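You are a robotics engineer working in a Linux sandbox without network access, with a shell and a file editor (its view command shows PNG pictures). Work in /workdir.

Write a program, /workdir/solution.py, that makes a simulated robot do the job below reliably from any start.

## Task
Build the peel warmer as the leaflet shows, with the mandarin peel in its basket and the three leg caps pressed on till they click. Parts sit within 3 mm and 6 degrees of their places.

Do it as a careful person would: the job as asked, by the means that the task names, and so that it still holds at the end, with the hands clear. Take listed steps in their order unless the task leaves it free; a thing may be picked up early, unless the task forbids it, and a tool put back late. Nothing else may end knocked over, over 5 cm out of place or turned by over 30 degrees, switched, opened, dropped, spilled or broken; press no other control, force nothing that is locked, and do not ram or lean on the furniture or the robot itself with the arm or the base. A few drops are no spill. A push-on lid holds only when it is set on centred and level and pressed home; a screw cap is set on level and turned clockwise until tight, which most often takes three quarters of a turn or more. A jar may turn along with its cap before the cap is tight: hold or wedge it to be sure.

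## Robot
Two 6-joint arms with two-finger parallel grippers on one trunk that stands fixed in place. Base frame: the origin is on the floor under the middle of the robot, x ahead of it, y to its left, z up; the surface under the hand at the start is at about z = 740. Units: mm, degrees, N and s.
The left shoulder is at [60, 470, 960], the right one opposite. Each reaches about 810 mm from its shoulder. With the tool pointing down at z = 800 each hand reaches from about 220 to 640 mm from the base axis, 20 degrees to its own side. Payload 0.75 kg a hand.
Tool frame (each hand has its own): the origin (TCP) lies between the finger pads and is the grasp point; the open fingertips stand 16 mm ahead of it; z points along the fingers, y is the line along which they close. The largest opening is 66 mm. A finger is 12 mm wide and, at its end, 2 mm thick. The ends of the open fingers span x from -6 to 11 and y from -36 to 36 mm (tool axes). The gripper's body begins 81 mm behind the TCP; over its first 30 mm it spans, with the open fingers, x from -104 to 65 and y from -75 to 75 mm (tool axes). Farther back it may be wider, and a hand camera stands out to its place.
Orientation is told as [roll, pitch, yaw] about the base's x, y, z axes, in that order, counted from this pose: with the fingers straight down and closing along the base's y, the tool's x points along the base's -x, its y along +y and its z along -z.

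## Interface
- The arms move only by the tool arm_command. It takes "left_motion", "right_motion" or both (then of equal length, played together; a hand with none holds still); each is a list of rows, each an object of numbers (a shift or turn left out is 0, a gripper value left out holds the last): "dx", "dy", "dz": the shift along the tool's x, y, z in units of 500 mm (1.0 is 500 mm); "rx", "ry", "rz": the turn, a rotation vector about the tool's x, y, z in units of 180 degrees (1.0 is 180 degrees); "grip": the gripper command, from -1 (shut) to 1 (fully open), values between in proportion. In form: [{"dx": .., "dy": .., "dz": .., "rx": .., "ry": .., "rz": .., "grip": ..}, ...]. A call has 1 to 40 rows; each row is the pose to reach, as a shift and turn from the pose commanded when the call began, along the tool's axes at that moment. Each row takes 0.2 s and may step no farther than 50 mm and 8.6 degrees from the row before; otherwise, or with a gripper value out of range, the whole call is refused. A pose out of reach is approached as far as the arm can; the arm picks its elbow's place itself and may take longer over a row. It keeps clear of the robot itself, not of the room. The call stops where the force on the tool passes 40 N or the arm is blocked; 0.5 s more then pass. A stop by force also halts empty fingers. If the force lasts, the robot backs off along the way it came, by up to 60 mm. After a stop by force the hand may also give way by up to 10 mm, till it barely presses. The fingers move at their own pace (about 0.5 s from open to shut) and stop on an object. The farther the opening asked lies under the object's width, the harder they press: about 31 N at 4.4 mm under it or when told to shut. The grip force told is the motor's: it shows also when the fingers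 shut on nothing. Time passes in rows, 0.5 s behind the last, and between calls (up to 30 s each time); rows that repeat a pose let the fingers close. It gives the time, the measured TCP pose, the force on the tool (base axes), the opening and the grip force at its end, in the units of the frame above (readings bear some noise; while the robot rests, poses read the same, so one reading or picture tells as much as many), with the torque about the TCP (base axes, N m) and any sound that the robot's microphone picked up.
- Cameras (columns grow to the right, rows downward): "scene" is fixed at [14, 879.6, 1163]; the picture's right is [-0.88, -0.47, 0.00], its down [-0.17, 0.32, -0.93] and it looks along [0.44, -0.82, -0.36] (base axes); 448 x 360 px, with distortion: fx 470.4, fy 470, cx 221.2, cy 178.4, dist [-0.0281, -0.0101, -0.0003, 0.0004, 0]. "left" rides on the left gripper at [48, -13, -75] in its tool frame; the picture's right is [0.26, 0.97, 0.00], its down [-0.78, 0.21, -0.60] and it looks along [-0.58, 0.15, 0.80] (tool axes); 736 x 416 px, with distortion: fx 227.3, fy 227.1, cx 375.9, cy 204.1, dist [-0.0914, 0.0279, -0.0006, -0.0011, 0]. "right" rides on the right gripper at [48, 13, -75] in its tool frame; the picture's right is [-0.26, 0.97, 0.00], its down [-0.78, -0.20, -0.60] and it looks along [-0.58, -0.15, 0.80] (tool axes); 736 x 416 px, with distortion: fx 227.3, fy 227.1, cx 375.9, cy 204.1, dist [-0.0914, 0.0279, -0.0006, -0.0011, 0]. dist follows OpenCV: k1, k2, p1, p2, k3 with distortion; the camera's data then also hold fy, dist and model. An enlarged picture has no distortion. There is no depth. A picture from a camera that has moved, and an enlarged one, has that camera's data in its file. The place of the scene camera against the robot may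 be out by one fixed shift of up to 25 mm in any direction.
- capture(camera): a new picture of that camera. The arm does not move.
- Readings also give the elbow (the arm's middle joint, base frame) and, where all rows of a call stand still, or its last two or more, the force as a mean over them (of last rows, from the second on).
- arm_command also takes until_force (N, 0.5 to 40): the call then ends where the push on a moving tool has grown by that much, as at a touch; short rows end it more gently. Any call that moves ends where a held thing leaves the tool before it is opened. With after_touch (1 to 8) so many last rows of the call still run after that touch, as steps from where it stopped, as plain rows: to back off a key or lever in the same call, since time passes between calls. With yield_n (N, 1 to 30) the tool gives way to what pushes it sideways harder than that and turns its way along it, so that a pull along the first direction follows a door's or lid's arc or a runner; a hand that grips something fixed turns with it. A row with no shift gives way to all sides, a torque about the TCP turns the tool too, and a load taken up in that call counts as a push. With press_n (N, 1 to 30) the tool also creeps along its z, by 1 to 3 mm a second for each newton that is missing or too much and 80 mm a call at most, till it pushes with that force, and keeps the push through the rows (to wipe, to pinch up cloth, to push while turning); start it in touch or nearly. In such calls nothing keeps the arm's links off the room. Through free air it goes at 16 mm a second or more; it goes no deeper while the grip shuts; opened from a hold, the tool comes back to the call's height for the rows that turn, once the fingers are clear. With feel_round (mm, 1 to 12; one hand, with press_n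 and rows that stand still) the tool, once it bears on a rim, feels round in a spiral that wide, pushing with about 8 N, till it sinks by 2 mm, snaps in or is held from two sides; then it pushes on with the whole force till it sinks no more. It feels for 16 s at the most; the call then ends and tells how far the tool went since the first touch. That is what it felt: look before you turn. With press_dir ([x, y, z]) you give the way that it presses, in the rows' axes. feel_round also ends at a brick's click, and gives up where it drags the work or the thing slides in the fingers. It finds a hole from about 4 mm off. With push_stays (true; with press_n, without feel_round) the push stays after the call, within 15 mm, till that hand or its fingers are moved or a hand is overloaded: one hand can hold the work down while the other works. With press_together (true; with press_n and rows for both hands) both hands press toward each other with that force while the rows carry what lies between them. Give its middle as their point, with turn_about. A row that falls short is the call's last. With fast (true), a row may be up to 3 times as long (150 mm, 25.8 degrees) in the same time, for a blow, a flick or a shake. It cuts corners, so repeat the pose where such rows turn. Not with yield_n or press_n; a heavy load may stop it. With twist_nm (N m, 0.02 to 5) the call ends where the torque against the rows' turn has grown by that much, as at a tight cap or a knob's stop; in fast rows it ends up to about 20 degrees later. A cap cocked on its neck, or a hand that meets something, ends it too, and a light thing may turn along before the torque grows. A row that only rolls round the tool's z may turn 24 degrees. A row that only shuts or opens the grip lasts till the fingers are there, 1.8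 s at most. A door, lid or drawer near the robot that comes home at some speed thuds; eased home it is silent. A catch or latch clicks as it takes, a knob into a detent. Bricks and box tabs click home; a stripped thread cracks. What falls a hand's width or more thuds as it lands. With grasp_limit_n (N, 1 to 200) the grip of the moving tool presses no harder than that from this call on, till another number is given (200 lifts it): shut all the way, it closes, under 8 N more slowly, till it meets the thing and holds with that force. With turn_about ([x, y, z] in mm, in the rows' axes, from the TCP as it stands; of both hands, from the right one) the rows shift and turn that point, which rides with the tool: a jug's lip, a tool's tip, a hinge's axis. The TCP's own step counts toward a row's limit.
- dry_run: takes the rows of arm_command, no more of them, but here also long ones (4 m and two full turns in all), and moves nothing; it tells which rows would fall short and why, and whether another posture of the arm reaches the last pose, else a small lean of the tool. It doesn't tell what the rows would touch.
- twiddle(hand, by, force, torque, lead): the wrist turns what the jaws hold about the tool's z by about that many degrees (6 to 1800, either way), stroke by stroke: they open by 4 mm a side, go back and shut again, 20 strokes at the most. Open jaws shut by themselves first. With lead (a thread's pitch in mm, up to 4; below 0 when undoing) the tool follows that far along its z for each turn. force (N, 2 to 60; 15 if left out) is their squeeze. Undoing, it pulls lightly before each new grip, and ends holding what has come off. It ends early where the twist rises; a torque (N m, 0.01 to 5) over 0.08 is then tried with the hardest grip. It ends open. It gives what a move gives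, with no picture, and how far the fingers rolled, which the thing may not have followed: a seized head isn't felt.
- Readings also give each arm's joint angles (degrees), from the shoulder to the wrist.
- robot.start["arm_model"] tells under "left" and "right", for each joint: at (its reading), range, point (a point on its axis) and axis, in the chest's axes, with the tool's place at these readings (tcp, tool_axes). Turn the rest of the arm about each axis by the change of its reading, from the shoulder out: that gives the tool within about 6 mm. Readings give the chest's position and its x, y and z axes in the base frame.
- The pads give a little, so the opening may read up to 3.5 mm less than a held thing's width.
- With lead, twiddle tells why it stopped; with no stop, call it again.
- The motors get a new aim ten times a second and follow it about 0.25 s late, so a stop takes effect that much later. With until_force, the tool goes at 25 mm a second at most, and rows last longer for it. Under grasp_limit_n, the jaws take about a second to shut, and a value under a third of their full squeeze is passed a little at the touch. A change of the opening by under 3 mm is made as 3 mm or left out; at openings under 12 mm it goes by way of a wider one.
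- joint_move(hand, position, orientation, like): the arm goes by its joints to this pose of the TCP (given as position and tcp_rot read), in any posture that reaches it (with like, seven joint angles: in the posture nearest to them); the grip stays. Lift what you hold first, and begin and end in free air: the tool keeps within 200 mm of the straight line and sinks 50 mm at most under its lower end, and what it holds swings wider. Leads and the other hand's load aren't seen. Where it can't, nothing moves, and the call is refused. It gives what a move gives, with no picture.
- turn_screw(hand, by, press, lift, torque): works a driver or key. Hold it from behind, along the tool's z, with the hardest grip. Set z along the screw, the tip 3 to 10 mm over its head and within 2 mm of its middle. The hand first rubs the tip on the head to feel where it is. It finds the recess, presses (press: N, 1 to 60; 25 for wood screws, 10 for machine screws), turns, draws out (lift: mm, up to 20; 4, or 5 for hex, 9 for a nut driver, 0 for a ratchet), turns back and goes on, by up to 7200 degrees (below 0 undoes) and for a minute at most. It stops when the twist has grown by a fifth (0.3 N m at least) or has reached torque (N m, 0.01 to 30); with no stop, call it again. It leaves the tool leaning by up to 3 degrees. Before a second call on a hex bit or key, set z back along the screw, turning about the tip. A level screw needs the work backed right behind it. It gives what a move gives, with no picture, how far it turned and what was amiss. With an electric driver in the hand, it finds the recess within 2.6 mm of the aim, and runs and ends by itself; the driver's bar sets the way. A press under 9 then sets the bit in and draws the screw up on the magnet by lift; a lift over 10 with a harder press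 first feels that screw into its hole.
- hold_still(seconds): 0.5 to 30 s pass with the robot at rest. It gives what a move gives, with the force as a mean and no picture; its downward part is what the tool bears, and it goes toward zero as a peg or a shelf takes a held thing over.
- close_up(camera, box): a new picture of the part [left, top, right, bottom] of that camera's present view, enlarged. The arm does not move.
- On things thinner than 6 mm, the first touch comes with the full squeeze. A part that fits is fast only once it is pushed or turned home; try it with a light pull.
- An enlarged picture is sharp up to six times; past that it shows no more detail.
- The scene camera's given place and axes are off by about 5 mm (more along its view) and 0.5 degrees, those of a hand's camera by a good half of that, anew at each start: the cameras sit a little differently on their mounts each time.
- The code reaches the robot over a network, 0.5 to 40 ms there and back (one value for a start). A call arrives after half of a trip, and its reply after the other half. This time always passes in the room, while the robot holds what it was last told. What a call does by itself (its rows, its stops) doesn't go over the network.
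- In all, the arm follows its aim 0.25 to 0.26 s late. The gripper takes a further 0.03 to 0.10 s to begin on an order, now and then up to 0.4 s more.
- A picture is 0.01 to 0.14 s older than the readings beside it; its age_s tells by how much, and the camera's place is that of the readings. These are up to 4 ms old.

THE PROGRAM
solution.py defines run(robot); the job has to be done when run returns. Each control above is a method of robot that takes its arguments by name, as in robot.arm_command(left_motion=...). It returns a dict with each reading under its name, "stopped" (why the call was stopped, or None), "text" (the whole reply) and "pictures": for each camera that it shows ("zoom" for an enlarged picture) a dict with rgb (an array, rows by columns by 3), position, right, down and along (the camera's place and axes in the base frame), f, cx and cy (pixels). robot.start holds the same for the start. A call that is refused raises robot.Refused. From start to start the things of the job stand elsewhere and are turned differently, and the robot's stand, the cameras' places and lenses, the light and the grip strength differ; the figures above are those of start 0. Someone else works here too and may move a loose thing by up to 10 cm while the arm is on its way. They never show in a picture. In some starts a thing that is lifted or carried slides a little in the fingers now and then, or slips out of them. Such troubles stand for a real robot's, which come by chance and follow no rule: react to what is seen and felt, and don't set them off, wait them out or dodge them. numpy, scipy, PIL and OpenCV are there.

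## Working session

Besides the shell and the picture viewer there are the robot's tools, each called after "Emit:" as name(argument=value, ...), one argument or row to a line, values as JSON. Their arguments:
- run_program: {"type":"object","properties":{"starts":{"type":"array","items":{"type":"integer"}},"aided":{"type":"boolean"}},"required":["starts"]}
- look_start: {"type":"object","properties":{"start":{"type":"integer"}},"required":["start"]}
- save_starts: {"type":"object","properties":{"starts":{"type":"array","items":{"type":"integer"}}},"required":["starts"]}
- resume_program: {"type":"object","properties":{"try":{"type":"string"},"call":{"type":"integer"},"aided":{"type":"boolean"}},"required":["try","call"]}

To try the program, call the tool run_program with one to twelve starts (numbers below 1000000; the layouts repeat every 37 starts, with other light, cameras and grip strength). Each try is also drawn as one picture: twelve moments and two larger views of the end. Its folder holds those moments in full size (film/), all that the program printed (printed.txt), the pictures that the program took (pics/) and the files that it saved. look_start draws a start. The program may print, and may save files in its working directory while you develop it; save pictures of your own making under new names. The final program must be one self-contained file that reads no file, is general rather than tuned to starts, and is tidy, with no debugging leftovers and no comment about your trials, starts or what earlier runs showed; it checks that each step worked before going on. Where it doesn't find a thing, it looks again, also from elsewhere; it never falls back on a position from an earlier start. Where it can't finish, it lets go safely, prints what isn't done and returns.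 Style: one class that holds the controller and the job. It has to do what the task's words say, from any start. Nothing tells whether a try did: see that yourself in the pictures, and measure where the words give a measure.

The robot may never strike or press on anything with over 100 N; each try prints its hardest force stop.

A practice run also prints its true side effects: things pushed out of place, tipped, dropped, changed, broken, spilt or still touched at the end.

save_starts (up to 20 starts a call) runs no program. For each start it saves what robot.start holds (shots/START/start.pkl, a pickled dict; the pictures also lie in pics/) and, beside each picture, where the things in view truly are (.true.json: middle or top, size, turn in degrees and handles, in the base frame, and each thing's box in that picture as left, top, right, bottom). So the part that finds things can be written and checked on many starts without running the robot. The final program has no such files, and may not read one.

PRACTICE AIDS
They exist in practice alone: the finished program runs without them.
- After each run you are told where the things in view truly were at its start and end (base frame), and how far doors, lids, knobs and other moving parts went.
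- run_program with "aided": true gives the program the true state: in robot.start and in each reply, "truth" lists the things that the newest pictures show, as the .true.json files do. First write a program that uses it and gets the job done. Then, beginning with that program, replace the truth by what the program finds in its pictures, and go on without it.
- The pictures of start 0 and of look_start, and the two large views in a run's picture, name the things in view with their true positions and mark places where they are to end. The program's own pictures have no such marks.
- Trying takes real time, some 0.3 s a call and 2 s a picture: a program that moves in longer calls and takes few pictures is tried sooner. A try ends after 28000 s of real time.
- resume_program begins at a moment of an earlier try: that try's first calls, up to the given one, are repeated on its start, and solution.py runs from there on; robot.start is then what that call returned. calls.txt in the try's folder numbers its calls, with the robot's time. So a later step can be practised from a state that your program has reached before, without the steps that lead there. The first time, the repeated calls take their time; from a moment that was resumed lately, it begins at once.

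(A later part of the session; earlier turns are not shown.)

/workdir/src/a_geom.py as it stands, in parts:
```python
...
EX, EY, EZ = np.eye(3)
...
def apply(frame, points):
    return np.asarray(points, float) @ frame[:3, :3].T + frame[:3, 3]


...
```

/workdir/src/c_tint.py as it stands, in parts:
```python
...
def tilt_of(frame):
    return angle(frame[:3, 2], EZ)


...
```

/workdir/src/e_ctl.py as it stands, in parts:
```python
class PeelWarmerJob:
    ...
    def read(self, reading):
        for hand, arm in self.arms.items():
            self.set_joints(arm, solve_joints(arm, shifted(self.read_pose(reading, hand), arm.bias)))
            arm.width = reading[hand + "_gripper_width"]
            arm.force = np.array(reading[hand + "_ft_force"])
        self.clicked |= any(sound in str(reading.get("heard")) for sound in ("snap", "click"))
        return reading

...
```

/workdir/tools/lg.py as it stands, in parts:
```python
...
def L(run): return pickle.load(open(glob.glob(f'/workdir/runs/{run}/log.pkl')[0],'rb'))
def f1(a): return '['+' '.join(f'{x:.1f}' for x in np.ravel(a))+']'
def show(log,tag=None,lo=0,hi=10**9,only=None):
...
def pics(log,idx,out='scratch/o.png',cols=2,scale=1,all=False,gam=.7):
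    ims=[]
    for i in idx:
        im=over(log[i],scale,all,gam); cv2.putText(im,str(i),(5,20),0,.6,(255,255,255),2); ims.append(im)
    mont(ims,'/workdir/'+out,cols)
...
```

View /workdir/scratch/o.png

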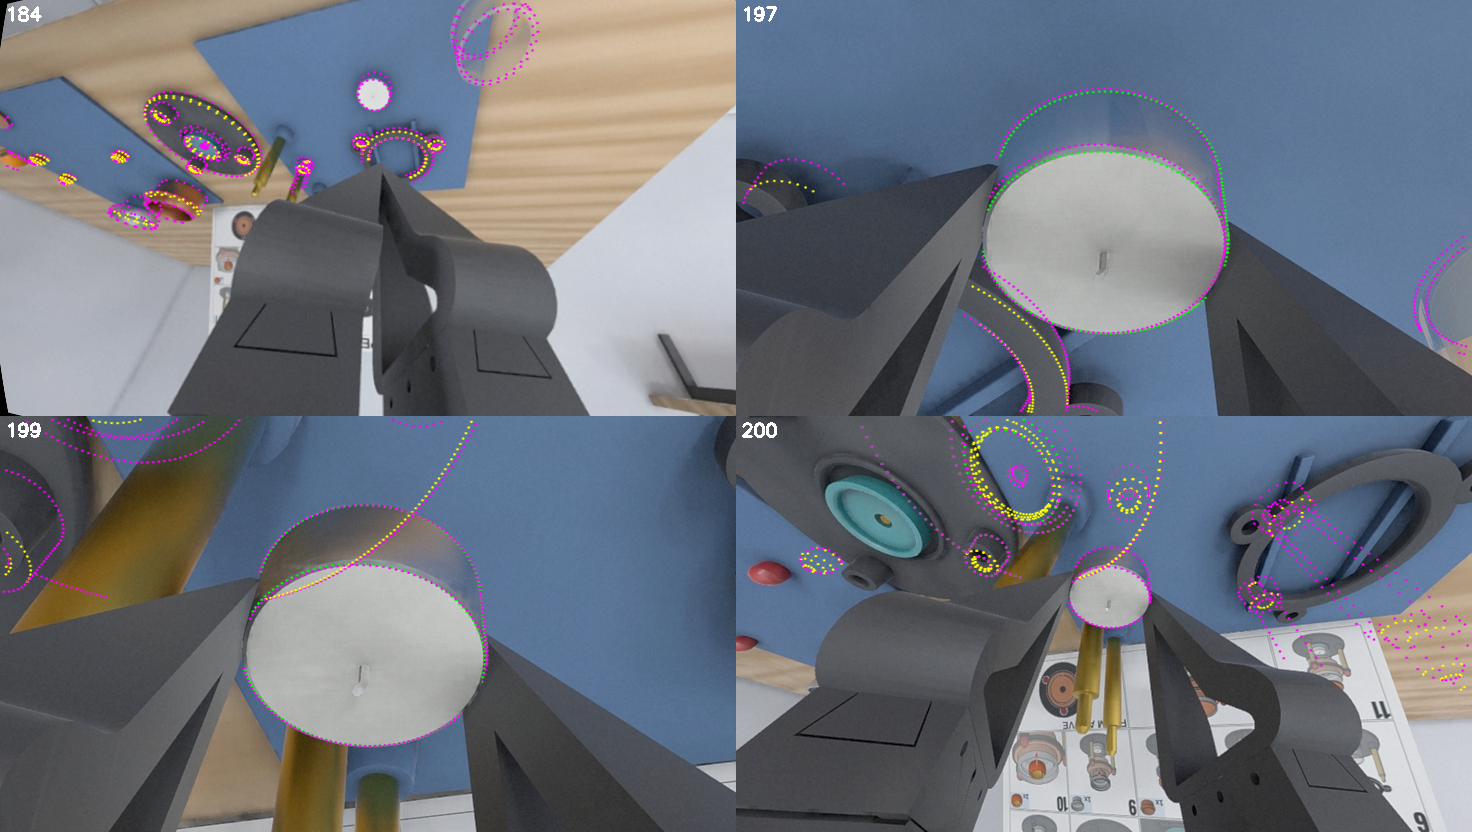

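```bash
cd /workdir && cat > scratch/q1.py <<'E'
exec(open('/workdir/tools/lg.py').read())
log=L('033_start25')
for i in (76,77,106,107,108): print(i,f1(log[i]['rec'][1]))
pics(log,[64,89,105,106,107,108],all=False)
log=L('033_start36')
i=[k for k,d in enumerate(log) if d['tag'].startswith('leg')]
print([ (t,min(k for k in i if log[k]['tag']==t)) for t in set(log[k]['tag'] for k in i)])
j=[k for k,d in enumerate(log) if 'snap' in d]; print(j)
show(log,lo=j[0]-130,hi=j[0]+10)
E
python scratch/q1.py | cut -c1-170
```

```text
76 [548.0 160.0 802.2]
77 [492.0 168.0 802.2]
106 [408.0 192.0 802.2]
107 [476.0 120.0 802.2]
108 [464.0 156.0 802.2]
[('leg1', 452), ('leg0', 237), ('leg2', 295)]
[501, 556, 606, 669, 736, 856, 938, 1015]
371 427 arm_c inspect/travel at[465.6 -148.2 988.2] w0.0 F[-7.3 -3.6 -1.4]
372 0 captu inspect/survey
373 0 close inspect/survey rec leg [468.6 -5.5 773.2] tilt26 f0.23
374 0 close inspect/survey rec leg [351.6 -55.7 680.2] tilt12 f0.33
375 0 close inspect/survey rec leg [341.9 -43.9 675.6] tilt12 f0.29
376 0 close inspect/survey rec leg [332.1 -32.4 671.4] tilt10 f0.36
377 433 arm_c inspect/find/travel at[290.0 -471.9 1030.1] w0.0 F[4.6 0.6 2.6]
378 436 arm_c inspect/find/travel at[420.0 131.1 954.5] w21.8 F[-10.1 7.4 -2.9]
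379 438 arm_c inspect/find/survey at[420.4 131.2 955.5] w0.0 F[-3.0 3.0 1.0]
380 0 captu inspect/find/survey
381 0 close inspect/find/survey rec leg [315.7 -93.1 752.0] tilt90 f0.38
382 0 close inspect/find/survey rec leg [338.8 -94.1 691.2] tilt27 f0.31
383 0 close inspect/find/survey rec leg [319.4 -68.1 689.2] tilt24 f0.21
384 441 arm_c inspect/find/travel at[452.3 130.6 959.9] w0.0 F[11.8 -8.6 2.6]
385 0 captu inspect/find/survey
386 444 arm_c inspect/find/travel at[293.7 469.0 1026.3] w0.0 F[4.0 0.3 3.1]
387 447 arm_c inspect/find/travel at[420.9 -247.4 958.1] w0.0 F[-8.8 -4.5 -2.6]
388 0 captu inspect/find/survey
389 0 close inspect/find/survey rec leg [342.4 -44.8 684.7] tilt11 f0.33
390 0 close inspect/find/survey rec leg [363.1 -63.2 697.4] tilt23 f0.52
391 0 close inspect/find/survey rec leg [370.7 -67.6 691.8] tilt23 f0.36
392 451 arm_c inspect/find/travel at[291.5 -466.5 1026.3] w0.0 F[5.4 0.8 2.9]
393 454 arm_c inspect/find/travel at[539.1 258.8 959.1] w0.0 F[-7.4 3.2 -1.4]
394 0 captu inspect/find/survey
395 0 close inspect/find/survey rec leg [553.6 165.4 738.4] tilt1 f0.61
396 458 arm_c inspect/travel at[530.6 268.7 970.2] w0.0 F[9.0 -2.5 0.6]
397 0 captu inspect/survey
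398 0 close inspect rec leg [554.5 163.7 742.1] tilt0 f0.68
399 461 arm_c pick/grip_at at[530.4 268.8 970.7] w28.9 F[5.5 -2.0 -0.6]
400 465 arm_c pick/grip_at/travel at[527.0 156.1 876.3] w28.9 F[-5.2 3.6 1.5]
401 0 close pick/grip_at/track leg True [555.1 166.7 743.6] ax[0.2 0.1] f0.69 n104
402 467 arm_c pick/grip_at/slide at[543.5 163.5 848.7] w28.9 F[-5.8 5.0 1.7]
403 0 close pick/grip_at/track leg True [555.3 167.1 743.6] ax[0.2 -0.0] f0.67 n104
404 468 arm_c pick/grip_at/steer miss[-0.2 0.1 -1.2] tz838.7 F[-6.8 5.4 0.6]
405 470 arm_c pick/grip_at/steer miss[0.4 -0.5 -0.3] tz831.7 F[-6.7 4.9 0.5]
406 470 arm_c pick/grip_at/steer miss[0.5 0.4 -0.2] tz827.4 F[-6.3 5.5 2.3]
407 471 arm_c grip_at/settle/steer miss[1.0 0.3 1.4] tz825.6 F[-3.9 3.6 1.5]
408 472 arm_c grip_at/settle/steer miss[0.1 -1.2 0.6] tz825.6 F[-2.2 1.7 1.5]
409 473 arm_c grip_at/settle/steer miss[-1.1 0.4 -1.3] tz825.6 F[-4.1 3.9 1.1]
410 474 arm_c grip_at/settle/steer miss[-0.1 -0.1 -1.4] tz825.6 F[-7.9 5.9 1.7]
411 475 arm_c grip_at/settle/steer miss[0.0 -0.2 -1.0] tz825.6 F[-6.3 5.0 -0.8]
412 476 arm_c grip_at/settle/steer miss[0.6 0.2 1.0] tz825.6 F[-8.0 6.4 1.6]
413 477 arm_c grip_at/settle/steer miss[0.8 0.2 1.0] tz825.6 F[-2.9 1.5 1.1]
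414 479 arm_c pick/grip_at at[556.3 167.3 826.7] w14.1 F[-2.4 0.5 2.2]
415 480 arm_c pick/steer miss[-0.7 0.4 -3.0] tz746.6 F[-4.6 4.8 -2.0]
416 481 arm_c pick/steer miss[-1.1 0.6 -1.0] tz750.6 F[-6.5 5.2 0.0]
417 482 arm_c pick/steer miss[-0.4 0.7 -1.2] tz755.6 F[-6.6 6.0 -0.5]
418 483 arm_c pick/steer miss[0.7 0.8 1.0] tz760.6 F[-5.4 4.5 -0.4]
419 484 arm_c pick/slide at[556.3 168.1 858.8] w14.1 F[10.7 -8.3 -3.2]
420 0 close pick/track leg True [554.2 168.0 776.6] ax[0.6 0.2] f0.66 n88 grip[42.2 -1.0 81.7] gax[-28.5 1.0 -49.7]
421 489 arm_c put_on/travel at[457.7 -37.4 880.8] w14.1 F[0.5 -1.8 1.2]
422 0 close put_on/track leg True [456.5 -35.0 798.0] ax[0.4 -0.4] f0.43 n107 grip[42.9 -1.0 81.6] gax[-28.7 0.9 -49.6]
423 0 close put_on/track base True [487.8 17.3 737.5] ax[0.2 -0.2] f0.55 n310
424 491 arm_c put_on/slide at[459.0 -36.5 860.5] w14.1 F[0.8 -1.5 2.1]
425 0 close put_on/track leg True [457.6 -33.9 778.0] ax[0.3 -0.6] f0.58 n108 grip[43.1 -1.0 81.4] gax[-28.8 1.0 -49.5]
426 0 close put_on/track base True [488.1 17.0 737.1] ax[0.2 -0.2] f0.51 n359
427 492 arm_c put_on/settle/steer miss[0.9 0.8 0.9] tz776.1 F[-0.2 0.3 0.3]
428 494 arm_c put_on/settle/steer miss[-0.5 0.4 -0.8] tz776.1 F[-1.7 3.2 1.6]
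429 0 close put_on/track leg True [458.1 -37.0 775.3] ax[0.1 -0.1] f0.43 n104 grip[43.2 -1.0 81.5] gax[-28.9 1.0 -49.5]
430 0 close put_on/track base True [488.3 17.1 737.3] ax[0.2 -0.2] f0.52 n351
431 495 arm_c put_on/settle/steer miss[0.4 -0.8 2.6] tz771.2 F[0.8 0.2 3.2]
432 496 arm_c put_on/settle/steer miss[0.4 -1.1 0.1] tz771.2 F[1.9 -1.5 2.7]
433 497 arm_c put_on/settle/steer miss[-1.8 2.0 -3.7] tz771.2 F[-1.6 2.1 0.5]
434 498 arm_c put_on/settle/steer miss[0.1 -0.5 -3.2] tz771.2 F[0.0 1.4 1.2]
435 499 arm_c put_on/settle/steer miss[0.5 -1.7 2.6] tz771.2 F[-6.7 8.5 -0.2]
436 500 arm_c put_on/settle/steer miss[0.9 -0.2 1.3] tz771.2 F[-7.3 9.6 -1.2]
437 501 arm_c put_on/settle/steer miss[0.2 -0.9 1.3] tz771.2 F[-1.7 3.2 0.7]
438 502 arm_c put_on/settle/steer miss[-0.0 -0.5 1.9] tz768.7 F[-4.2 4.4 0.2]
439 502 arm_c put_on/settle/steer miss[-0.2 0.1 -0.3] tz768.7 F[-3.4 6.0 0.3]
440 503 arm_c put_on/lower/steer miss[-0.7 0.7 -1.2] tz765.3 F[-2.3 3.7 1.3]
441 504 arm_c put_on/lower/steer miss[-0.5 0.3 0.2] tz761.1 F[-4.9 7.8 1.5]
442 505 arm_c put_on/lower/steer miss[0.7 -1.9 0.6] tz758.3 F[-2.4 3.4 1.7]
443 506 arm_c put_on/lower/steer miss[0.2 -0.6 1.7] tz755.9 F[-6.1 6.3 0.3]
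444 507 arm_c put_on/lower/steer miss[-0.6 -0.0 -1.3] tz754.6 F[-4.9 5.5 1.1]
445 508 arm_c put_on/lower/steer miss[-0.4 -0.0 -1.5] tz750.3 F[-7.9 8.5 0.4]
446 509 arm_c put_on/let_go at[459.3 -41.2 831.4] w14.1 F[-6.7 9.2 -0.7]
447 510 arm_c put_on/let_go at[459.7 -41.2 831.5] w21.8 F[-3.0 3.4 2.2]
448 511 arm_c put_on/let_go/steer miss[-0.5 0.9 -2.0] tz835.8 F[-5.6 8.0 -0.8]
449 514 arm_c put_on/let_go/slide at[442.2 -16.3 883.3] w21.8 F[8.6 -10.4 -2.0]
450 0 close track base True [488.1 17.1 737.4] ax[0.2 -0.3] f0.54 n393
451 0 close track leg True [458.4 -37.1 749.2] ax[0.2 -0.1] f0.66 n111
452 516 arm_c inspect/travel at[500.4 209.4 984.5] w21.8 F[5.4 -3.2 -0.4]
453 518 arm_c inspect/survey at[500.3 209.5 984.7] w0.0 F[5.8 -2.6 -0.9]
454 0 captu inspect/survey
455 0 close inspect/survey rec leg [546.4 148.9 724.9] tilt0 f0.10
456 521 arm_c inspect/find/travel at[513.4 402.9 984.3] w0.0 F[-12.0 0.1 -3.0]
457 0 captu inspect/find/survey
458 523 arm_c inspect/find/travel at[418.9 272.9 982.6] w0.0 F[8.6 -3.3 1.5]
459 0 captu inspect/find/survey
460 527 arm_c inspect/find/travel at[454.2 144.4 989.0] w0.0 F[-4.9 2.9 -1.5]
461 0 captu inspect/find/survey
462 0 close inspect/find/survey rec leg [361.8 -58.0 753.3] tilt0 f0.09
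463 0 close inspect/find/survey rec leg [335.9 -20.9 746.5] tilt0 f0.10
464 0 close inspect/find/survey rec leg [306.8 2.8 741.9] tilt0 f0.10
465 530 arm_c inspect/find/travel at[293.6 473.8 1025.0] w0.0 F[4.4 -0.5 2.8]
466 532 arm_c inspect/find/travel at[421.0 -402.7 986.7] w0.0 F[-8.9 -1.1 -2.8]
467 0 captu inspect/find/survey
468 534 arm_c inspect/find/travel at[500.7 -357.4 990.4] w0.0 F[-12.1 -3.2 -4.0]
469 0 captu inspect/find/survey
470 0 close inspect/find/survey rec leg [355.0 -115.8 736.5] tilt0 f0.15
471 536 arm_c inspect/find/travel at[291.3 -470.6 1028.0] w0.0 F[5.6 -0.3 4.4]
472 539 arm_c inspect/find/travel at[535.5 389.9 986.6] w0.0 F[-9.2 0.5 -3.4]
473 0 captu inspect/find/survey
474 542 arm_c inspect/find/travel at[269.8 2.1 989.6] w0.0 F[-5.4 10.1 -2.7]
475 0 captu inspect/find/survey
476 0 close inspect/find/survey rec leg [301.1 -21.3 745.0] tilt0 f0.13
477 0 close inspect/find/survey rec leg [327.0 -55.0 753.1] tilt0 f0.14
478 546 arm_c inspect/find/travel at[292.2 468.7 1022.2] w0.0 F[4.8 0.4 2.9]
479 549 arm_c inspect/find/travel at[470.9 -367.1 981.0] w0.0 F[-6.8 -1.5 -1.6]
480 0 captu inspect/find/survey
481 550 arm_c inspect/find/travel at[292.6 -471.6 1028.1] w0.0 F[4.7 -1.0 1.9]
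482 553 arm_c inspect/find/travel at[448.3 252.8 986.7] w0.0 F[-7.2 3.2 -1.0]
483 0 captu inspect/find/survey
484 555 arm_c inspect/find/travel at[292.2 471.6 1027.8] w0.0 F[3.9 0.5 0.7]
485 558 arm_c inspect/find/travel at[532.4 -264.3 996.5] w0.0 F[-12.3 -5.6 -4.2]
486 0 captu inspect/find/survey
487 560 arm_c inspect/find/travel at[290.2 -465.7 1023.6] w0.0 F[4.7 -0.2 3.2]
488 563 arm_c inspect/find/travel at[564.1 400.6 977.2] w0.0 F[-8.8 -0.2 -2.6]
489 0 captu inspect/find/survey
490 565 arm_c inspect/find/travel at[291.6 471.0 1024.6] w0.0 F[3.5 -0.1 2.0]
491 568 arm_c inspect/find/travel at[348.9 -129.2 995.1] w0.0 F[-5.6 -5.9 -2.3]
492 0 captu inspect/find/survey
493 0 close inspect/find/survey rec leg [357.6 -88.9 743.7] tilt0 f0.12
494 570 arm_c inspect/find/travel at[447.1 -253.2 993.7] w0.0 F[10.1 5.8 1.9]
495 0 captu inspect/find/survey
496 572 arm_c inspect/find/travel at[289.8 -470.1 1025.3] w0.0 F[5.7 0.1 1.4]
497 574 arm_c inspect/find/travel at[358.9 266.3 990.4] w0.0 F[-4.7 4.3 -1.5]
498 0 captu inspect/find/survey
499 0 close inspect/find/survey rec leg [345.0 11.2 742.6] tilt0 f0.08
500 0 close inspect/find/survey rec leg [342.1 43.4 752.7] tilt0 f0.09
501 0 close inspect/find/survey rec leg [361.1 -53.2 748.7] tilt0 f0.08
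502 576 joint recover
503 578 arm_c find_base_again/travel at[434.8 76.5 943.8] w0.0 F[-5.2 5.4 0.1]
504 0 close find_base_again/track base True [488.6 17.2 738.1] ax[0.2 -0.3] f0.57 n639
505 0 close track base True [488.6 17.3 738.1] ax[0.2 -0.3] f0.58 n638
506 0 close track leg False [456.7 70.3 750.5] ax[0.0 0.0] f0.15 n98
507 581 arm_c inspect/find/travel at[461.3 198.3 951.8] w0.0 F[-7.7 3.5 -1.8]
508 0 captu inspect/find/survey
509 0 close inspect/find/survey rec leg [291.1 28.1 765.2] tilt91 f0.18
510 0 close inspect/find/survey rec leg [309.0 -40.8 711.0] tilt25 f0.25
511 0 close inspect/find/survey rec leg [277.4 38.6 763.6] tilt90 f0.16
```

View /workdir/scratch/o.png

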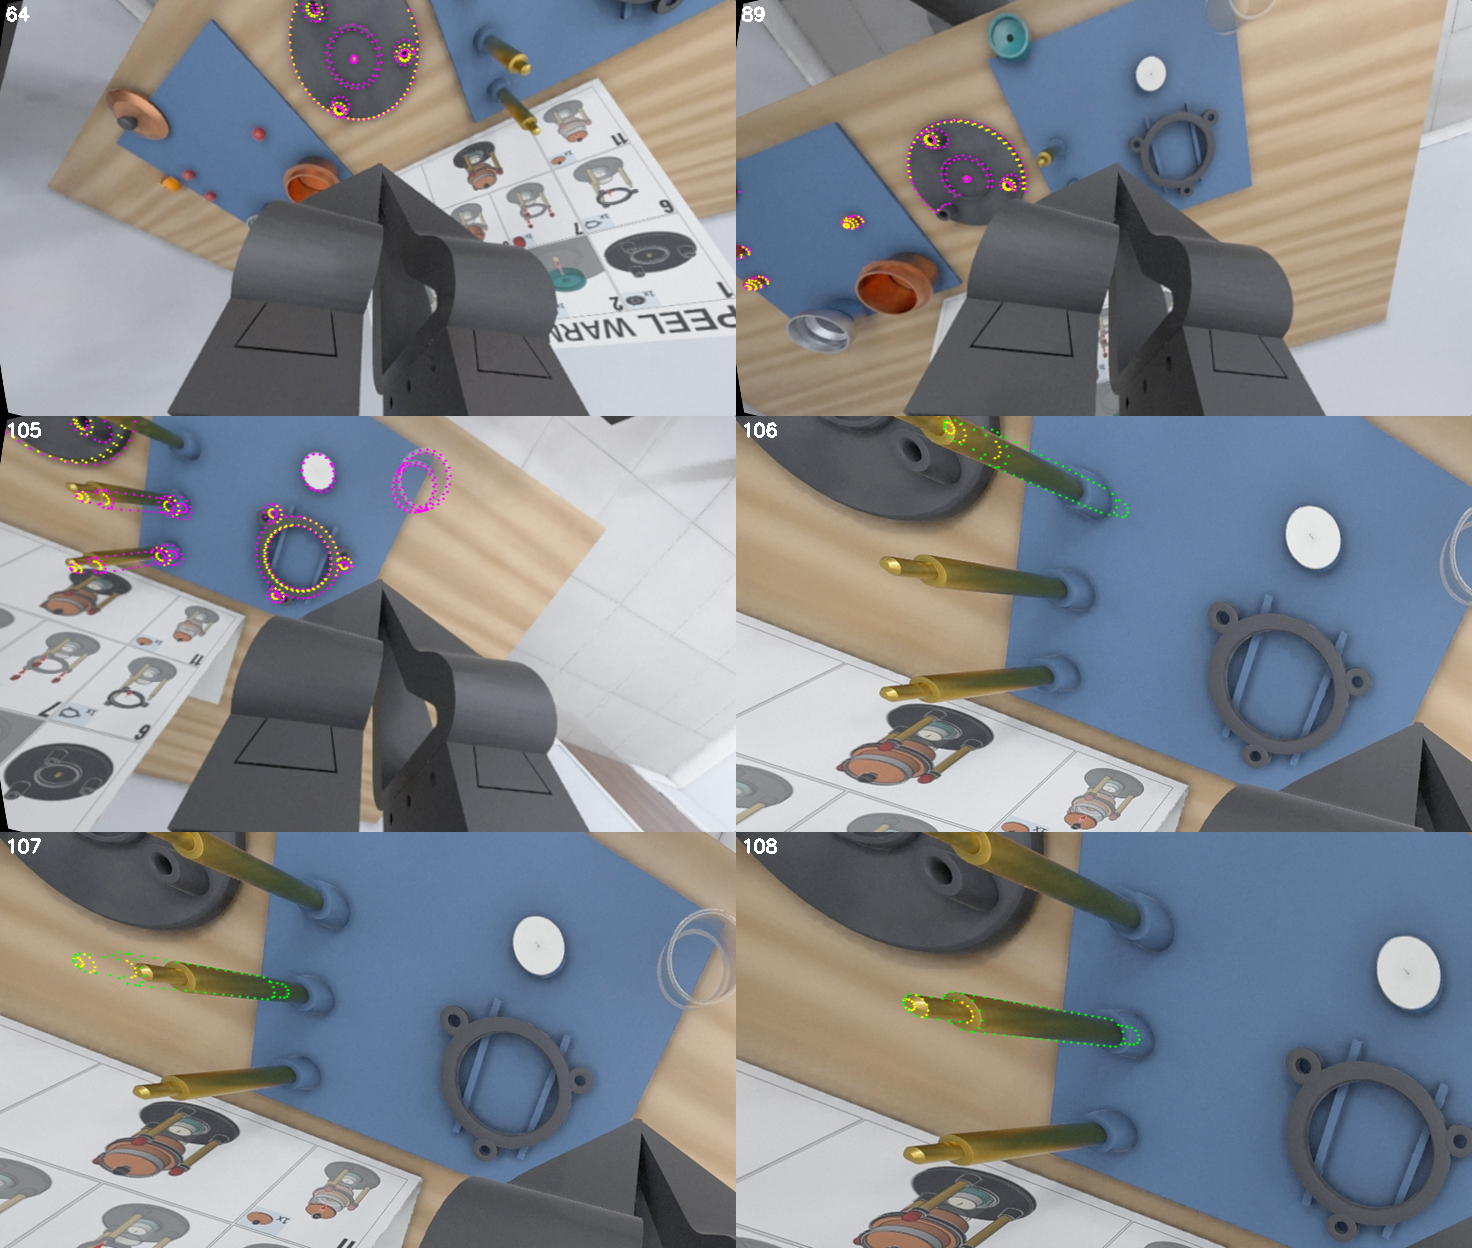

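```bash
cd /workdir && cat > scratch/q1.py <<'E'
exec(open('/workdir/tools/lg.py').read())
log=L('033_start36')
show(log,lo=295,hi=371)
E
python scratch/q1.py | cut -c1-170
```

```text
295 348 arm_c inspect/travel at[433.0 212.9 980.9] w21.8 F[7.4 -4.4 -0.1]
296 350 arm_c inspect/survey at[431.4 214.0 980.4] w0.0 F[2.1 -0.7 -2.3]
297 0 captu inspect/survey
298 0 close inspect rec leg [493.3 161.7 739.1] tilt0 f0.67
299 353 arm_c pick/grip_at at[431.6 214.3 980.8] w28.9 F[3.2 -2.7 -0.2]
300 356 arm_c pick/grip_at/travel at[472.0 140.1 873.5] w28.9 F[-4.9 6.2 0.5]
301 0 close pick/grip_at/track leg True [489.9 166.2 739.9] ax[0.1 0.2] f0.58 n107
302 358 arm_c pick/grip_at/slide at[482.2 157.6 842.1] w28.9 F[0.9 -1.1 3.7]
303 0 close pick/grip_at/track leg True [490.1 166.4 743.6] ax[0.4 0.2] f0.71 n110
304 359 arm_c pick/grip_at/steer miss[0.5 0.4 0.8] tz838.6 F[0.7 -0.5 3.1]
305 360 arm_c pick/grip_at/steer miss[-1.2 0.5 0.5] tz831.7 F[1.1 -1.4 3.2]
306 361 arm_c pick/grip_at/steer miss[-0.6 0.3 0.1] tz827.3 F[0.9 -1.6 2.9]
307 362 arm_c grip_at/settle/steer miss[0.2 1.4 -1.1] tz825.6 F[-0.4 -0.7 1.4]
308 363 arm_c grip_at/settle/steer miss[0.5 0.6 -1.2] tz825.6 F[-2.9 3.6 1.5]
309 364 arm_c grip_at/settle/steer miss[-0.7 -1.5 -0.9] tz825.6 F[2.6 -2.5 0.6]
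310 365 arm_c grip_at/settle/steer miss[-0.0 -0.3 -0.9] tz825.6 F[2.7 -2.9 0.8]
311 366 arm_c grip_at/settle/steer miss[0.8 -2.5 2.8] tz825.6 F[-7.3 6.3 1.1]
312 367 arm_c grip_at/settle/steer miss[-0.2 0.3 -0.2] tz825.6 F[-6.8 6.5 1.8]
313 368 arm_c pick/grip_at at[490.7 166.9 825.4] w14.1 F[-3.9 4.2 0.9]
314 369 arm_c pick/steer miss[0.1 0.0 -3.0] tz746.6 F[-2.1 1.5 -0.7]
315 371 arm_c pick/steer miss[-0.6 0.6 0.6] tz750.6 F[-4.8 4.9 -1.2]
316 372 arm_c pick/steer miss[-0.4 0.9 0.1] tz755.6 F[-1.7 2.8 0.0]
317 372 arm_c pick/steer miss[0.5 0.6 -1.1] tz760.6 F[-6.8 6.2 -2.5]
318 374 arm_c pick/slide at[489.8 167.5 857.6] w13.7 F[8.8 -8.3 -3.0]
319 0 close pick/track leg True [487.7 167.5 776.5] ax[0.7 -0.3] f0.68 n108 grip[41.0 -0.2 80.9] gax[-28.2 0.4 -49.9]
320 379 arm_c put_on/travel at[458.9 -38.4 883.1] w13.7 F[1.5 -1.1 2.4]
321 0 close put_on/track leg True [457.8 -36.4 801.2] ax[0.5 -0.8] f0.60 n106 grip[42.3 -0.2 80.7] gax[-29.0 0.4 -49.4]
322 0 close put_on/track base True [487.9 17.1 737.2] ax[0.1 -0.2] f0.54 n317
323 381 arm_c put_on/slide at[458.6 -36.9 863.4] w13.7 F[2.2 -1.4 1.6]
324 0 close put_on/track leg True [457.6 -34.9 781.6] ax[0.4 -0.5] f0.62 n106 grip[42.7 -0.4 80.6] gax[-29.3 0.5 -49.2]
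325 0 close put_on/track base True [488.6 17.1 736.9] ax[0.2 -0.2] f0.51 n372
326 382 arm_c put_on/settle/steer miss[-1.1 0.4 -1.5] tz775.8 F[1.0 -0.6 3.2]
327 383 arm_c put_on/settle/steer miss[0.5 1.1 -4.2] tz775.8 F[0.7 -0.5 1.1]
328 384 arm_c put_on/settle/steer miss[-0.3 -1.0 0.5] tz775.8 F[-6.4 7.9 -0.8]
329 385 arm_c put_on/settle/steer miss[0.4 -0.5 0.6] tz775.8 F[-4.9 5.3 0.0]
330 0 close put_on/track leg True [459.3 -38.0 776.3] ax[-0.1 -0.2] f0.60 n106 grip[42.7 -0.4 80.6] gax[-29.4 0.5 -49.2]
331 0 close put_on/track base True [488.6 17.2 736.9] ax[0.2 -0.2] f0.52 n366
332 387 arm_c put_on/settle/steer miss[0.1 -0.6 2.6] tz770.7 F[-6.6 8.2 0.3]
333 388 arm_c put_on/settle/steer miss[1.5 -2.5 3.2] tz770.7 F[-0.8 -0.3 1.5]
334 388 arm_c put_on/settle/steer miss[-2.2 2.7 -2.7] tz770.7 F[-6.3 7.8 0.2]
335 389 arm_c put_on/settle/steer miss[1.0 -0.9 -1.0] tz770.7 F[-3.2 4.3 -0.2]
336 390 arm_c put_on/settle/steer miss[0.3 1.1 -1.3] tz770.7 F[-3.4 4.6 0.4]
337 391 arm_c put_on/settle/steer miss[-1.0 -0.2 -0.4] tz770.7 F[-7.6 9.3 -0.9]
338 392 arm_c put_on/settle/steer miss[-0.2 0.4 -0.4] tz770.7 F[-5.2 6.4 -1.3]
339 393 arm_c put_on/settle/steer miss[0.8 -1.3 2.4] tz768.2 F[-6.4 7.2 0.6]
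340 394 arm_c put_on/settle/steer miss[0.6 -1.7 2.3] tz768.2 F[-2.8 4.0 0.4]
341 395 arm_c put_on/settle/steer miss[0.7 0.9 0.9] tz768.2 F[-3.7 5.3 0.7]
342 396 arm_c put_on/settle/steer miss[1.1 -0.2 0.3] tz768.2 F[-0.6 1.3 0.9]
343 397 arm_c put_on/settle/steer miss[0.4 -0.6 -0.4] tz768.2 F[0.5 -0.8 1.4]
344 398 arm_c put_on/settle/steer miss[-2.8 1.2 -2.5] tz768.2 F[-6.8 9.7 -0.1]
345 399 arm_c put_on/settle/steer miss[-0.2 0.7 -1.7] tz768.2 F[-7.1 8.4 0.0]
346 400 arm_c put_on/lower/steer miss[2.1 -1.9 3.3] tz763.5 F[-3.8 3.7 0.8]
347 400 arm_c put_on/lower/steer miss[1.0 -0.7 2.7] tz763.8 F[-5.8 8.5 2.6]
348 401 arm_c put_on/lower/steer miss[0.8 -0.6 -0.0] tz766.5 F[-0.6 2.7 5.5] push1.6
349 402 arm_c put_on/lower/steer miss[-0.4 1.0 -0.2] tz766.5 F[-6.1 7.7 7.2] push1.6
350 404 arm_c put_on/lower/steer miss[-0.6 0.7 -0.7] tz766.3 F[2.4 -3.6 10.7] push1.6
351 404 arm_c put_on/lower/steer miss[-0.3 0.4 -0.5] tz765.6 F[-5.2 7.7 11.1] push1.6
352 405 arm_c put_on/lower/steer miss[1.3 -1.4 2.6] tz762.1 F[3.0 -3.0 15.3]
353 406 arm_c put_on/lower/steer miss[0.4 -0.0 -0.6] tz764.7 F[1.6 -1.5 14.6] push1.6
354 407 arm_c put_on/lower/steer miss[-0.6 1.1 -1.6] tz764.1 F[3.8 -3.9 17.0] push1.6
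355 408 arm_c put_on/lower/steer miss[1.1 -0.8 0.7] tz759.5 F[2.3 -2.8 18.5]
356 409 arm_c put_on/lower/steer miss[-3.2 2.8 -3.3] tz760.2 F[-3.3 3.2 16.4] push1.6
357 410 arm_c put_on/lower/steer miss[0.8 -0.2 -0.7] tz753.8 F[3.4 -3.7 17.7]
358 411 arm_c put_on/lower/steer miss[-0.8 0.9 -0.5] tz750.2 F[-5.0 6.9 17.3]
359 412 arm_c put_on/lower/steer miss[0.5 -0.2 0.9] tz748.2 F[-1.4 2.5 17.2]
360 413 arm_c put_on/let_go at[459.6 -39.2 830.7] w14.1 F[1.2 -2.2 6.9]
361 414 arm_c put_on/let_go at[459.0 -38.7 829.6] w21.8 F[1.1 0.6 1.8]
362 416 arm_c put_on/let_go/steer miss[-0.3 1.2 -4.5] tz834.0 F[7.9 -8.9 -3.3]
363 418 arm_c put_on/let_go/slide at[441.4 -15.0 881.4] w21.8 F[7.6 -10.1 -2.2]
364 0 close track base True [488.2 16.9 737.0] ax[0.2 -0.3] f0.54 n394
365 0 close track leg False [458.6 -37.5 748.8] ax[0.0 0.0] f0.15 n106
366 420 arm_c find_base_again/travel at[457.6 62.7 909.1] w21.8 F[7.4 -7.7 -0.9]
367 0 close find_base_again/track base True [488.1 17.2 737.7] ax[0.2 -0.4] f0.57 n488
368 0 close track base True [488.0 17.3 737.8] ax[0.3 -0.4] f0.56 n487
369 0 close track leg False [458.1 -37.1 749.5] ax[0.0 0.0] f0.11 n109
370 424 arm_c inspect/travel at[291.1 472.0 1025.1] w21.8 F[4.7 -0.2 1.4]
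371 427 arm_c inspect/travel at[465.6 -148.2 988.2] w0.0 F[-7.3 -3.6 -1.4]
```

```bash
cd /workdir && cat > scratch/q1.py <<'E'
exec(open('/workdir/tools/lg.py').read())
log=L('033_start36')
for i,d in enumerate(log):
    if i>370 and 'rec' in d and d['rec'][2] and d['rec'][2][1]>0.35:
        k,m,r=d['rec']; print(i,'/'.join(d['stack'][-2:]),f1(m),f1(apply(r[0],EZ*60)),f"tilt{tilt_of(r[0]):.0f} f{r[1]:.2f} n{r[2]:.0f}")
    if i>500 and 'track' in d and d['track'][0]=='leg' and 'grip_at' in d['stack']: show(log,lo=i,hi=i)
pics(log,[365,372,374,381,390,509])
E
python scratch/q1.py | cut -c1-170
```

```text
376 inspect/survey [308.0 -24.0 749.6] [321.6 -32.8 730.4] tilt10 f0.36 n106
381 find/survey [364.0 -80.0 749.6] [375.7 -93.0 751.9] tilt90 f0.38 n41
390 find/survey [336.0 -48.0 749.6] [339.9 -60.4 752.6] tilt23 f0.52 n76
391 find/survey [352.0 -84.0 749.6] [347.4 -65.6 747.1] tilt23 f0.36 n98
395 find/survey [564.0 152.0 801.1] [554.1 164.7 798.4] tilt1 f0.61 n66
398 inspect [554.1 164.7 797.9] [554.2 163.5 802.1] tilt0 f0.68 n67
521 find/survey [356.0 -76.0 749.6] [345.1 -61.9 743.6] tilt24 f0.39 n97
522 find/survey [336.0 -48.0 749.6] [341.1 -61.7 752.8] tilt24 f0.44 n92
523 find/survey [348.0 -80.0 749.6] [342.5 -60.6 746.8] tilt24 f0.46 n97
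528 find/survey [344.0 -68.0 749.6] [329.4 -48.2 744.7] tilt92 f0.39 n120
586 find/survey [324.0 -52.0 749.6] [321.6 -42.6 748.7] tilt27 f0.42 n109
620 find/survey [340.0 -44.0 749.6] [336.0 -41.0 746.6] tilt91 f0.37 n99
631 find/survey [340.0 -68.0 749.6] [330.2 -51.4 746.7] tilt89 f0.36 n76
632 find/survey [336.0 -60.0 749.6] [326.3 -50.2 747.5] tilt87 f0.45 n67
635 inspect [326.7 -50.5 747.4] [331.2 -49.5 752.2] tilt26 f0.49 n116
643 find/survey [368.0 -100.0 749.6] [360.5 -80.3 753.5] tilt26 f0.37 n109
648 find/survey [288.0 -16.0 801.1] [292.8 -15.4 803.9] tilt12 f0.41 n111
652 inspect/survey [328.0 -36.0 801.1] [332.7 -38.9 790.1] tilt13 f0.38 n78
653 inspect/survey [308.0 -12.0 749.6] [310.6 -24.4 734.1] tilt13 f0.35 n104
654 inspect/survey [304.0 -16.0 749.6] [311.0 -25.0 733.7] tilt12 f0.36 n102
657 find/survey [324.0 -32.0 749.6] [330.4 -45.8 753.5] tilt27 f0.39 n124
658 find/survey [340.0 -60.0 801.1] [348.0 -67.1 802.6] tilt27 f0.36 n115
659 find/survey [320.0 -40.0 749.6] [337.3 -53.5 752.3] tilt25 f0.39 n124
662 find/survey [360.0 -80.0 749.6] [340.7 -57.3 737.6] tilt179 f0.45 n120
663 find/survey [368.0 -84.0 801.1] [357.4 -74.1 796.7] tilt25 f0.45 n68
667 inspect/survey [332.0 -52.0 749.6] [327.7 -39.4 734.4] tilt12 f0.41 n96
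668 inspect/survey [340.0 -56.0 749.6] [336.3 -45.2 737.7] tilt13 f0.36 n102
669 inspect/survey [360.0 -88.0 749.6] [359.7 -74.8 737.0] tilt12 f0.38 n112
678 find/survey [332.0 -48.0 749.6] [337.3 -47.7 753.0] tilt24 f0.40 n112
679 find/survey [328.0 -36.0 749.6] [336.7 -45.6 756.1] tilt24 f0.38 n112
680 find/survey [356.0 -72.0 749.6] [352.3 -68.2 745.4] tilt25 f0.37 n105
684 find/survey [356.0 -76.0 749.6] [341.9 -59.4 744.6] tilt25 f0.42 n96
685 find/survey [336.0 -60.0 749.6] [339.6 -60.6 752.0] tilt24 f0.47 n92
686 find/survey [356.0 -88.0 749.6] [350.5 -70.3 748.8] tilt24 f0.37 n96
697 find/survey [332.0 -40.0 749.6] [325.6 -39.6 745.5] tilt27 f0.43 n110
699 find/survey [320.0 -20.0 749.6] [323.8 -33.6 752.8] tilt27 f0.43 n108
710 find/survey [332.0 -56.0 749.6] [344.7 -68.1 753.6] tilt24 f0.46 n90
711 find/survey [336.0 -60.0 749.6] [347.3 -70.2 752.3] tilt25 f0.47 n90
712 find/survey [360.0 -80.0 749.6] [349.0 -69.7 747.9] tilt25 f0.36 n105
717 find/survey [360.0 -88.0 749.6] [351.0 -74.4 752.0] tilt24 f0.36 n92
724 find/survey [336.0 -60.0 749.6] [336.7 -62.3 751.0] tilt25 f0.36 n116
726 find/survey [328.0 -44.0 749.6] [333.3 -58.9 751.7] tilt25 f0.36 n116
730 find/survey [316.0 -20.0 749.6] [324.9 -38.8 735.4] tilt23 f0.38 n72
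747 find/survey [332.0 -56.0 749.6] [321.9 -38.8 743.1] tilt24 f0.36 n92
748 find/survey [364.0 -84.0 749.6] [359.7 -80.9 747.5] tilt27 f0.44 n104
751 find/survey [336.0 -56.0 749.6] [320.5 -37.0 754.8] tilt13 f0.39 n109
752 find/survey [360.0 -88.0 749.6] [350.8 -69.7 758.4] tilt11 f0.36 n109
753 find/survey [328.0 -36.0 749.6] [314.0 -26.7 749.2] tilt11 f0.40 n110
756 find/survey [336.0 -60.0 749.6] [342.6 -62.7 752.9] tilt14 f0.39 n109
758 find/survey [324.0 -36.0 749.6] [318.0 -34.9 748.5] tilt24 f0.43 n101
785 find/survey [328.0 -56.0 749.6] [331.2 -58.2 751.5] tilt27 f0.38 n60
794 find/survey [336.0 -60.0 749.6] [328.4 -46.5 743.6] tilt89 f0.42 n121
797 inspect [328.7 -46.9 743.6] [333.3 -50.0 736.3] tilt13 f0.40 n122
801 inspect [328.7 -46.9 743.6] [326.9 -39.4 741.2] tilt24 f0.37 n122
804 find/survey [328.0 -48.0 749.6] [339.1 -60.1 754.0] tilt23 f0.50 n118
805 find/survey [328.0 -48.0 749.6] [340.3 -61.0 753.0] tilt24 f0.48 n119
806 find/survey [360.0 -80.0 749.6] [347.3 -65.1 745.8] tilt23 f0.38 n123
816 find/survey [324.0 -44.0 749.6] [317.8 -37.5 748.8] tilt23 f0.40 n113
817 find/survey [332.0 -56.0 749.6] [344.1 -68.3 755.3] tilt26 f0.43 n106
818 find/survey [340.0 -68.0 749.6] [345.4 -68.3 753.2] tilt26 f0.44 n105
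845 find/survey [336.0 -60.0 749.6] [333.7 -54.5 751.5] tilt26 f0.42 n105
846 find/survey [340.0 -64.0 749.6] [331.1 -51.0 750.3] tilt26 f0.41 n105
847 find/survey [364.0 -84.0 749.6] [347.3 -67.3 748.6] tilt26 f0.36 n124
865 find/survey [336.0 -48.0 749.6] [334.0 -46.3 749.8] tilt25 f0.36 n116
870 find/survey [360.0 -80.0 749.6] [365.3 -88.9 751.0] tilt13 f0.49 n84
871 find/survey [372.0 -92.0 801.1] [355.8 -74.6 795.6] tilt180 f0.41 n76
879 inspect/survey [336.0 -60.0 749.6] [333.8 -49.2 757.3] tilt26 f0.43 n105
883 find/survey [340.0 -64.0 749.6] [339.2 -59.6 751.1] tilt25 f0.50 n118
884 find/survey [344.0 -68.0 749.6] [340.8 -61.0 750.1] tilt25 f0.48 n117
885 find/survey [324.0 -36.0 749.6] [320.1 -37.7 748.8] tilt25 f0.44 n98
890 find/survey [384.0 -84.0 749.6] [388.5 -99.5 748.9] tilt90 f0.41 n31
895 find/survey [364.0 -84.0 749.6] [341.9 -69.6 761.7] tilt29 f0.41 n140
896 find/survey [356.0 -92.0 749.6] [353.6 -82.8 761.9] tilt23 f0.39 n126
897 find/survey [356.0 -80.0 749.6] [338.9 -66.6 762.2] tilt23 f0.42 n134
902 find/survey [368.0 -100.0 749.6] [360.0 -80.3 751.9] tilt25 f0.38 n110
922 find/survey [356.0 -76.0 749.6] [344.1 -60.9 742.4] tilt24 f0.45 n77
923 find/survey [352.0 -76.0 749.6] [346.1 -65.2 747.5] tilt24 f0.45 n78
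924 find/survey [356.0 -76.0 749.6] [344.6 -61.8 743.5] tilt24 f0.46 n78
951 find/survey [336.0 -52.0 749.6] [337.7 -54.8 749.2] tilt179 f0.38 n115
952 find/survey [328.0 -36.0 749.6] [336.0 -52.9 744.9] tilt25 f0.40 n108
956 find/survey [288.0 -16.0 801.1] [290.0 -14.8 805.6] tilt11 f0.36 n110
957 find/survey [324.0 -60.0 749.6] [321.3 -36.7 750.3] tilt12 f0.36 n124
958 find/survey [312.0 -40.0 749.6] [301.9 -14.8 747.6] tilt11 f0.42 n118
961 find/survey [360.0 -80.0 749.6] [346.4 -63.7 741.8] tilt180 f0.48 n124
962 find/survey [360.0 -80.0 749.6] [346.6 -63.8 742.2] tilt180 f0.48 n124
963 find/survey [368.0 -84.0 801.1] [357.5 -75.2 797.5] tilt24 f0.44 n65
968 inspect/survey [336.0 -60.0 749.6] [333.3 -57.3 749.8] tilt26 f0.42 n104
972 find/survey [336.0 -52.0 749.6] [346.9 -64.1 749.0] tilt1 f0.40 n100
973 find/survey [328.0 -36.0 749.6] [335.2 -51.3 745.4] tilt1 f0.40 n102
978 find/survey [320.0 -28.0 749.6] [315.3 -21.8 746.2] tilt12 f0.43 n119
979 find/survey [312.0 -28.0 749.6] [313.8 -21.3 751.7] tilt12 f0.44 n117
982 find/survey [360.0 -80.0 749.6] [341.7 -58.3 738.5] tilt179 f0.47 n120
983 find/survey [368.0 -84.0 801.1] [357.4 -74.4 797.4] tilt25 f0.49 n62
987 inspect/survey [332.0 -52.0 749.6] [334.6 -52.1 748.6] tilt24 f0.42 n118
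988 inspect/survey [328.0 -48.0 749.6] [335.6 -50.6 744.6] tilt24 f0.39 n118
989 inspect/survey [352.0 -76.0 749.6] [337.3 -65.7 765.2] tilt24 f0.40 n114
992 find/survey [336.0 -52.0 749.6] [344.3 -61.5 749.3] tilt179 f0.39 n123
993 find/survey [328.0 -36.0 749.6] [336.5 -52.9 744.9] tilt1 f0.40 n105
997 find/survey [288.0 -16.0 801.1] [290.4 -15.1 804.7] tilt10 f0.43 n110
1006 find/survey [324.0 -44.0 749.6] [339.4 -55.8 752.3] tilt26 f0.45 n124
1007 find/survey [336.0 -56.0 801.1] [346.1 -66.1 803.9] tilt25 f0.40 n119
1010 inspect/survey [346.3 -66.2 803.4] [333.3 -70.1 789.8] tilt25 f0.40 n111
1011 inspect [333.3 -69.9 789.4] [346.7 -83.2 787.6] tilt25 f0.40 n106
1015 0 close pick/grip_at/track leg False [372.3 -84.9 733.4] ax[-24.5 1.6] f0.06 n120
1036 find/survey [356.0 -76.0 749.6] [344.1 -62.1 744.4] tilt25 f0.39 n96
1037 find/survey [340.0 -64.0 749.6] [340.3 -61.2 750.9] tilt24 f0.46 n91
1038 find/survey [360.0 -92.0 749.6] [361.6 -83.9 751.0] tilt26 f0.35 n86
1052 find/survey [352.0 -68.0 749.6] [339.8 -55.5 748.5] tilt25 f0.39 n102
1053 find/survey [368.0 -92.0 801.1] [354.9 -75.3 798.6] tilt27 f0.39 n99
1054 find/survey [356.0 -76.0 749.6] [344.9 -61.1 748.9] tilt25 f0.35 n104
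1057 find/survey [332.0 -56.0 749.6] [334.0 -60.6 752.1] tilt25 f0.36 n114
1058 find/survey [344.0 -72.0 749.6] [332.4 -55.7 748.2] tilt25 f0.42 n112
1059 find/survey [324.0 -40.0 749.6] [329.8 -55.6 751.7] tilt25 f0.36 n116
1093 find/survey [332.0 -56.0 749.6] [322.0 -39.8 744.4] tilt24 f0.37 n92
1094 find/survey [332.0 -56.0 749.6] [322.0 -40.0 744.7] tilt24 f0.38 n92
1095 find/survey [364.0 -84.0 749.6] [359.8 -82.2 751.3] tilt25 f0.37 n104
1098 find/survey [336.0 -52.0 749.6] [341.6 -58.5 745.5] tilt179 f0.44 n145
1099 find/survey [328.0 -36.0 749.6] [338.9 -55.7 736.9] tilt180 f0.45 n147
1100 find/survey [368.0 -92.0 801.1] [360.4 -78.5 807.8] tilt12 f0.39 n124
1103 find/survey [336.0 -60.0 749.6] [342.1 -60.6 752.4] tilt25 f0.36 n119
1104 find/survey [340.0 -64.0 749.6] [341.4 -67.2 750.6] tilt24 f0.37 n104
1105 find/survey [364.0 -84.0 749.6] [345.2 -85.7 742.7] tilt24 f0.36 n111
1114 find/survey [352.0 -76.0 749.6] [345.3 -64.9 748.2] tilt25 f0.43 n63
1115 find/survey [364.0 -84.0 749.6] [372.7 -92.9 755.6] tilt90 f0.35 n69
1116 find/survey [372.0 -104.0 749.6] [374.0 -108.2 752.3] tilt89 f0.36 n68
1146 find/survey [340.0 -44.0 749.6] [337.2 -39.8 746.0] tilt90 f0.35 n104
1151 find/survey [332.0 -60.0 749.6] [326.9 -53.0 747.5] tilt90 f0.36 n61
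1163 find/survey [336.0 -60.0 749.6] [338.9 -59.5 751.1] tilt25 f0.48 n118
1164 find/survey [344.0 -68.0 749.6] [341.0 -61.5 750.5] tilt25 f0.48 n119
1165 find/survey [364.0 -84.0 749.6] [349.2 -67.4 745.4] tilt25 f0.39 n121
1168 find/survey [368.0 -88.0 749.6] [359.7 -78.2 747.1] tilt26 f0.37 n80
1170 find/survey [376.0 -84.0 749.6] [360.8 -78.6 742.2] tilt24 f0.36 n85
1175 find/survey [324.0 -44.0 749.6] [332.7 -54.3 757.1] tilt89 f0.35 n87
1214 find/survey [336.0 -52.0 749.6] [339.9 -56.5 748.2] tilt0 f0.42 n104
1215 find/survey [364.0 -84.0 801.1] [368.0 -87.9 799.7] tilt180 f0.44 n128
1218 inspect [368.0 -87.9 800.2] [347.9 -84.6 785.7] tilt27 f0.36 n111
1227 find/survey [356.0 -76.0 749.6] [341.3 -57.9 742.7] tilt25 f0.47 n80
1228 find/survey [340.0 -64.0 749.6] [339.7 -59.7 750.0] tilt25 f0.51 n69
1229 find/survey [352.0 -80.0 749.6] [346.2 -65.0 747.1] tilt24 f0.44 n90
1233 find/survey [328.0 -44.0 749.6] [332.6 -51.9 753.8] tilt88 f0.37 n87
1237 find/survey [356.0 -76.0 749.6] [345.8 -64.5 745.8] tilt27 f0.45 n44
1238 find/survey [372.0 -92.0 749.6] [376.1 -91.2 752.2] tilt90 f0.37 n58
1239 find/survey [356.0 -68.0 749.6] [340.4 -56.4 740.8] tilt25 f0.49 n38
1251 find/survey [288.0 -16.0 801.1] [291.4 -14.7 804.6] tilt13 f0.40 n113
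1252 find/survey [312.0 -20.0 749.6] [317.4 -32.8 753.3] tilt13 f0.38 n123
1253 find/survey [320.0 -28.0 749.6] [317.8 -32.5 750.5] tilt12 f0.41 n124
1280 find/survey [336.0 -60.0 749.6] [339.5 -60.3 751.8] tilt25 f0.49 n119
1281 find/survey [340.0 -64.0 749.6] [338.6 -58.1 749.4] tilt26 f0.49 n120
1282 find/survey [360.0 -92.0 749.6] [362.6 -89.6 751.9] tilt26 f0.56 n109
1292 find/survey [352.0 -76.0 749.6] [342.2 -60.5 745.2] tilt26 f0.50 n43
1293 find/survey [364.0 -84.0 749.6] [352.1 -70.1 744.6] tilt22 f0.37 n77
1294 find/survey [376.0 -84.0 749.6] [367.9 -86.5 745.7] tilt90 f0.35 n69
1298 find/survey [340.0 -48.0 749.6] [325.4 -43.3 734.4] tilt14 f0.44 n112
1299 find/survey [336.0 -48.0 749.6] [323.4 -41.4 733.1] tilt15 f0.43 n110
1300 find/survey [316.0 -16.0 749.6] [311.7 -21.7 751.0] tilt26 f0.51 n96
1304 find/survey [364.0 -88.0 749.6] [348.0 -69.8 755.7] tilt25 f0.40 n115
1312 find/survey [332.0 -48.0 749.6] [322.2 -39.6 739.6] tilt27 f0.46 n99
1342 find/survey [320.0 -28.0 749.6] [317.0 -30.6 745.0] tilt11 f0.35 n90
```

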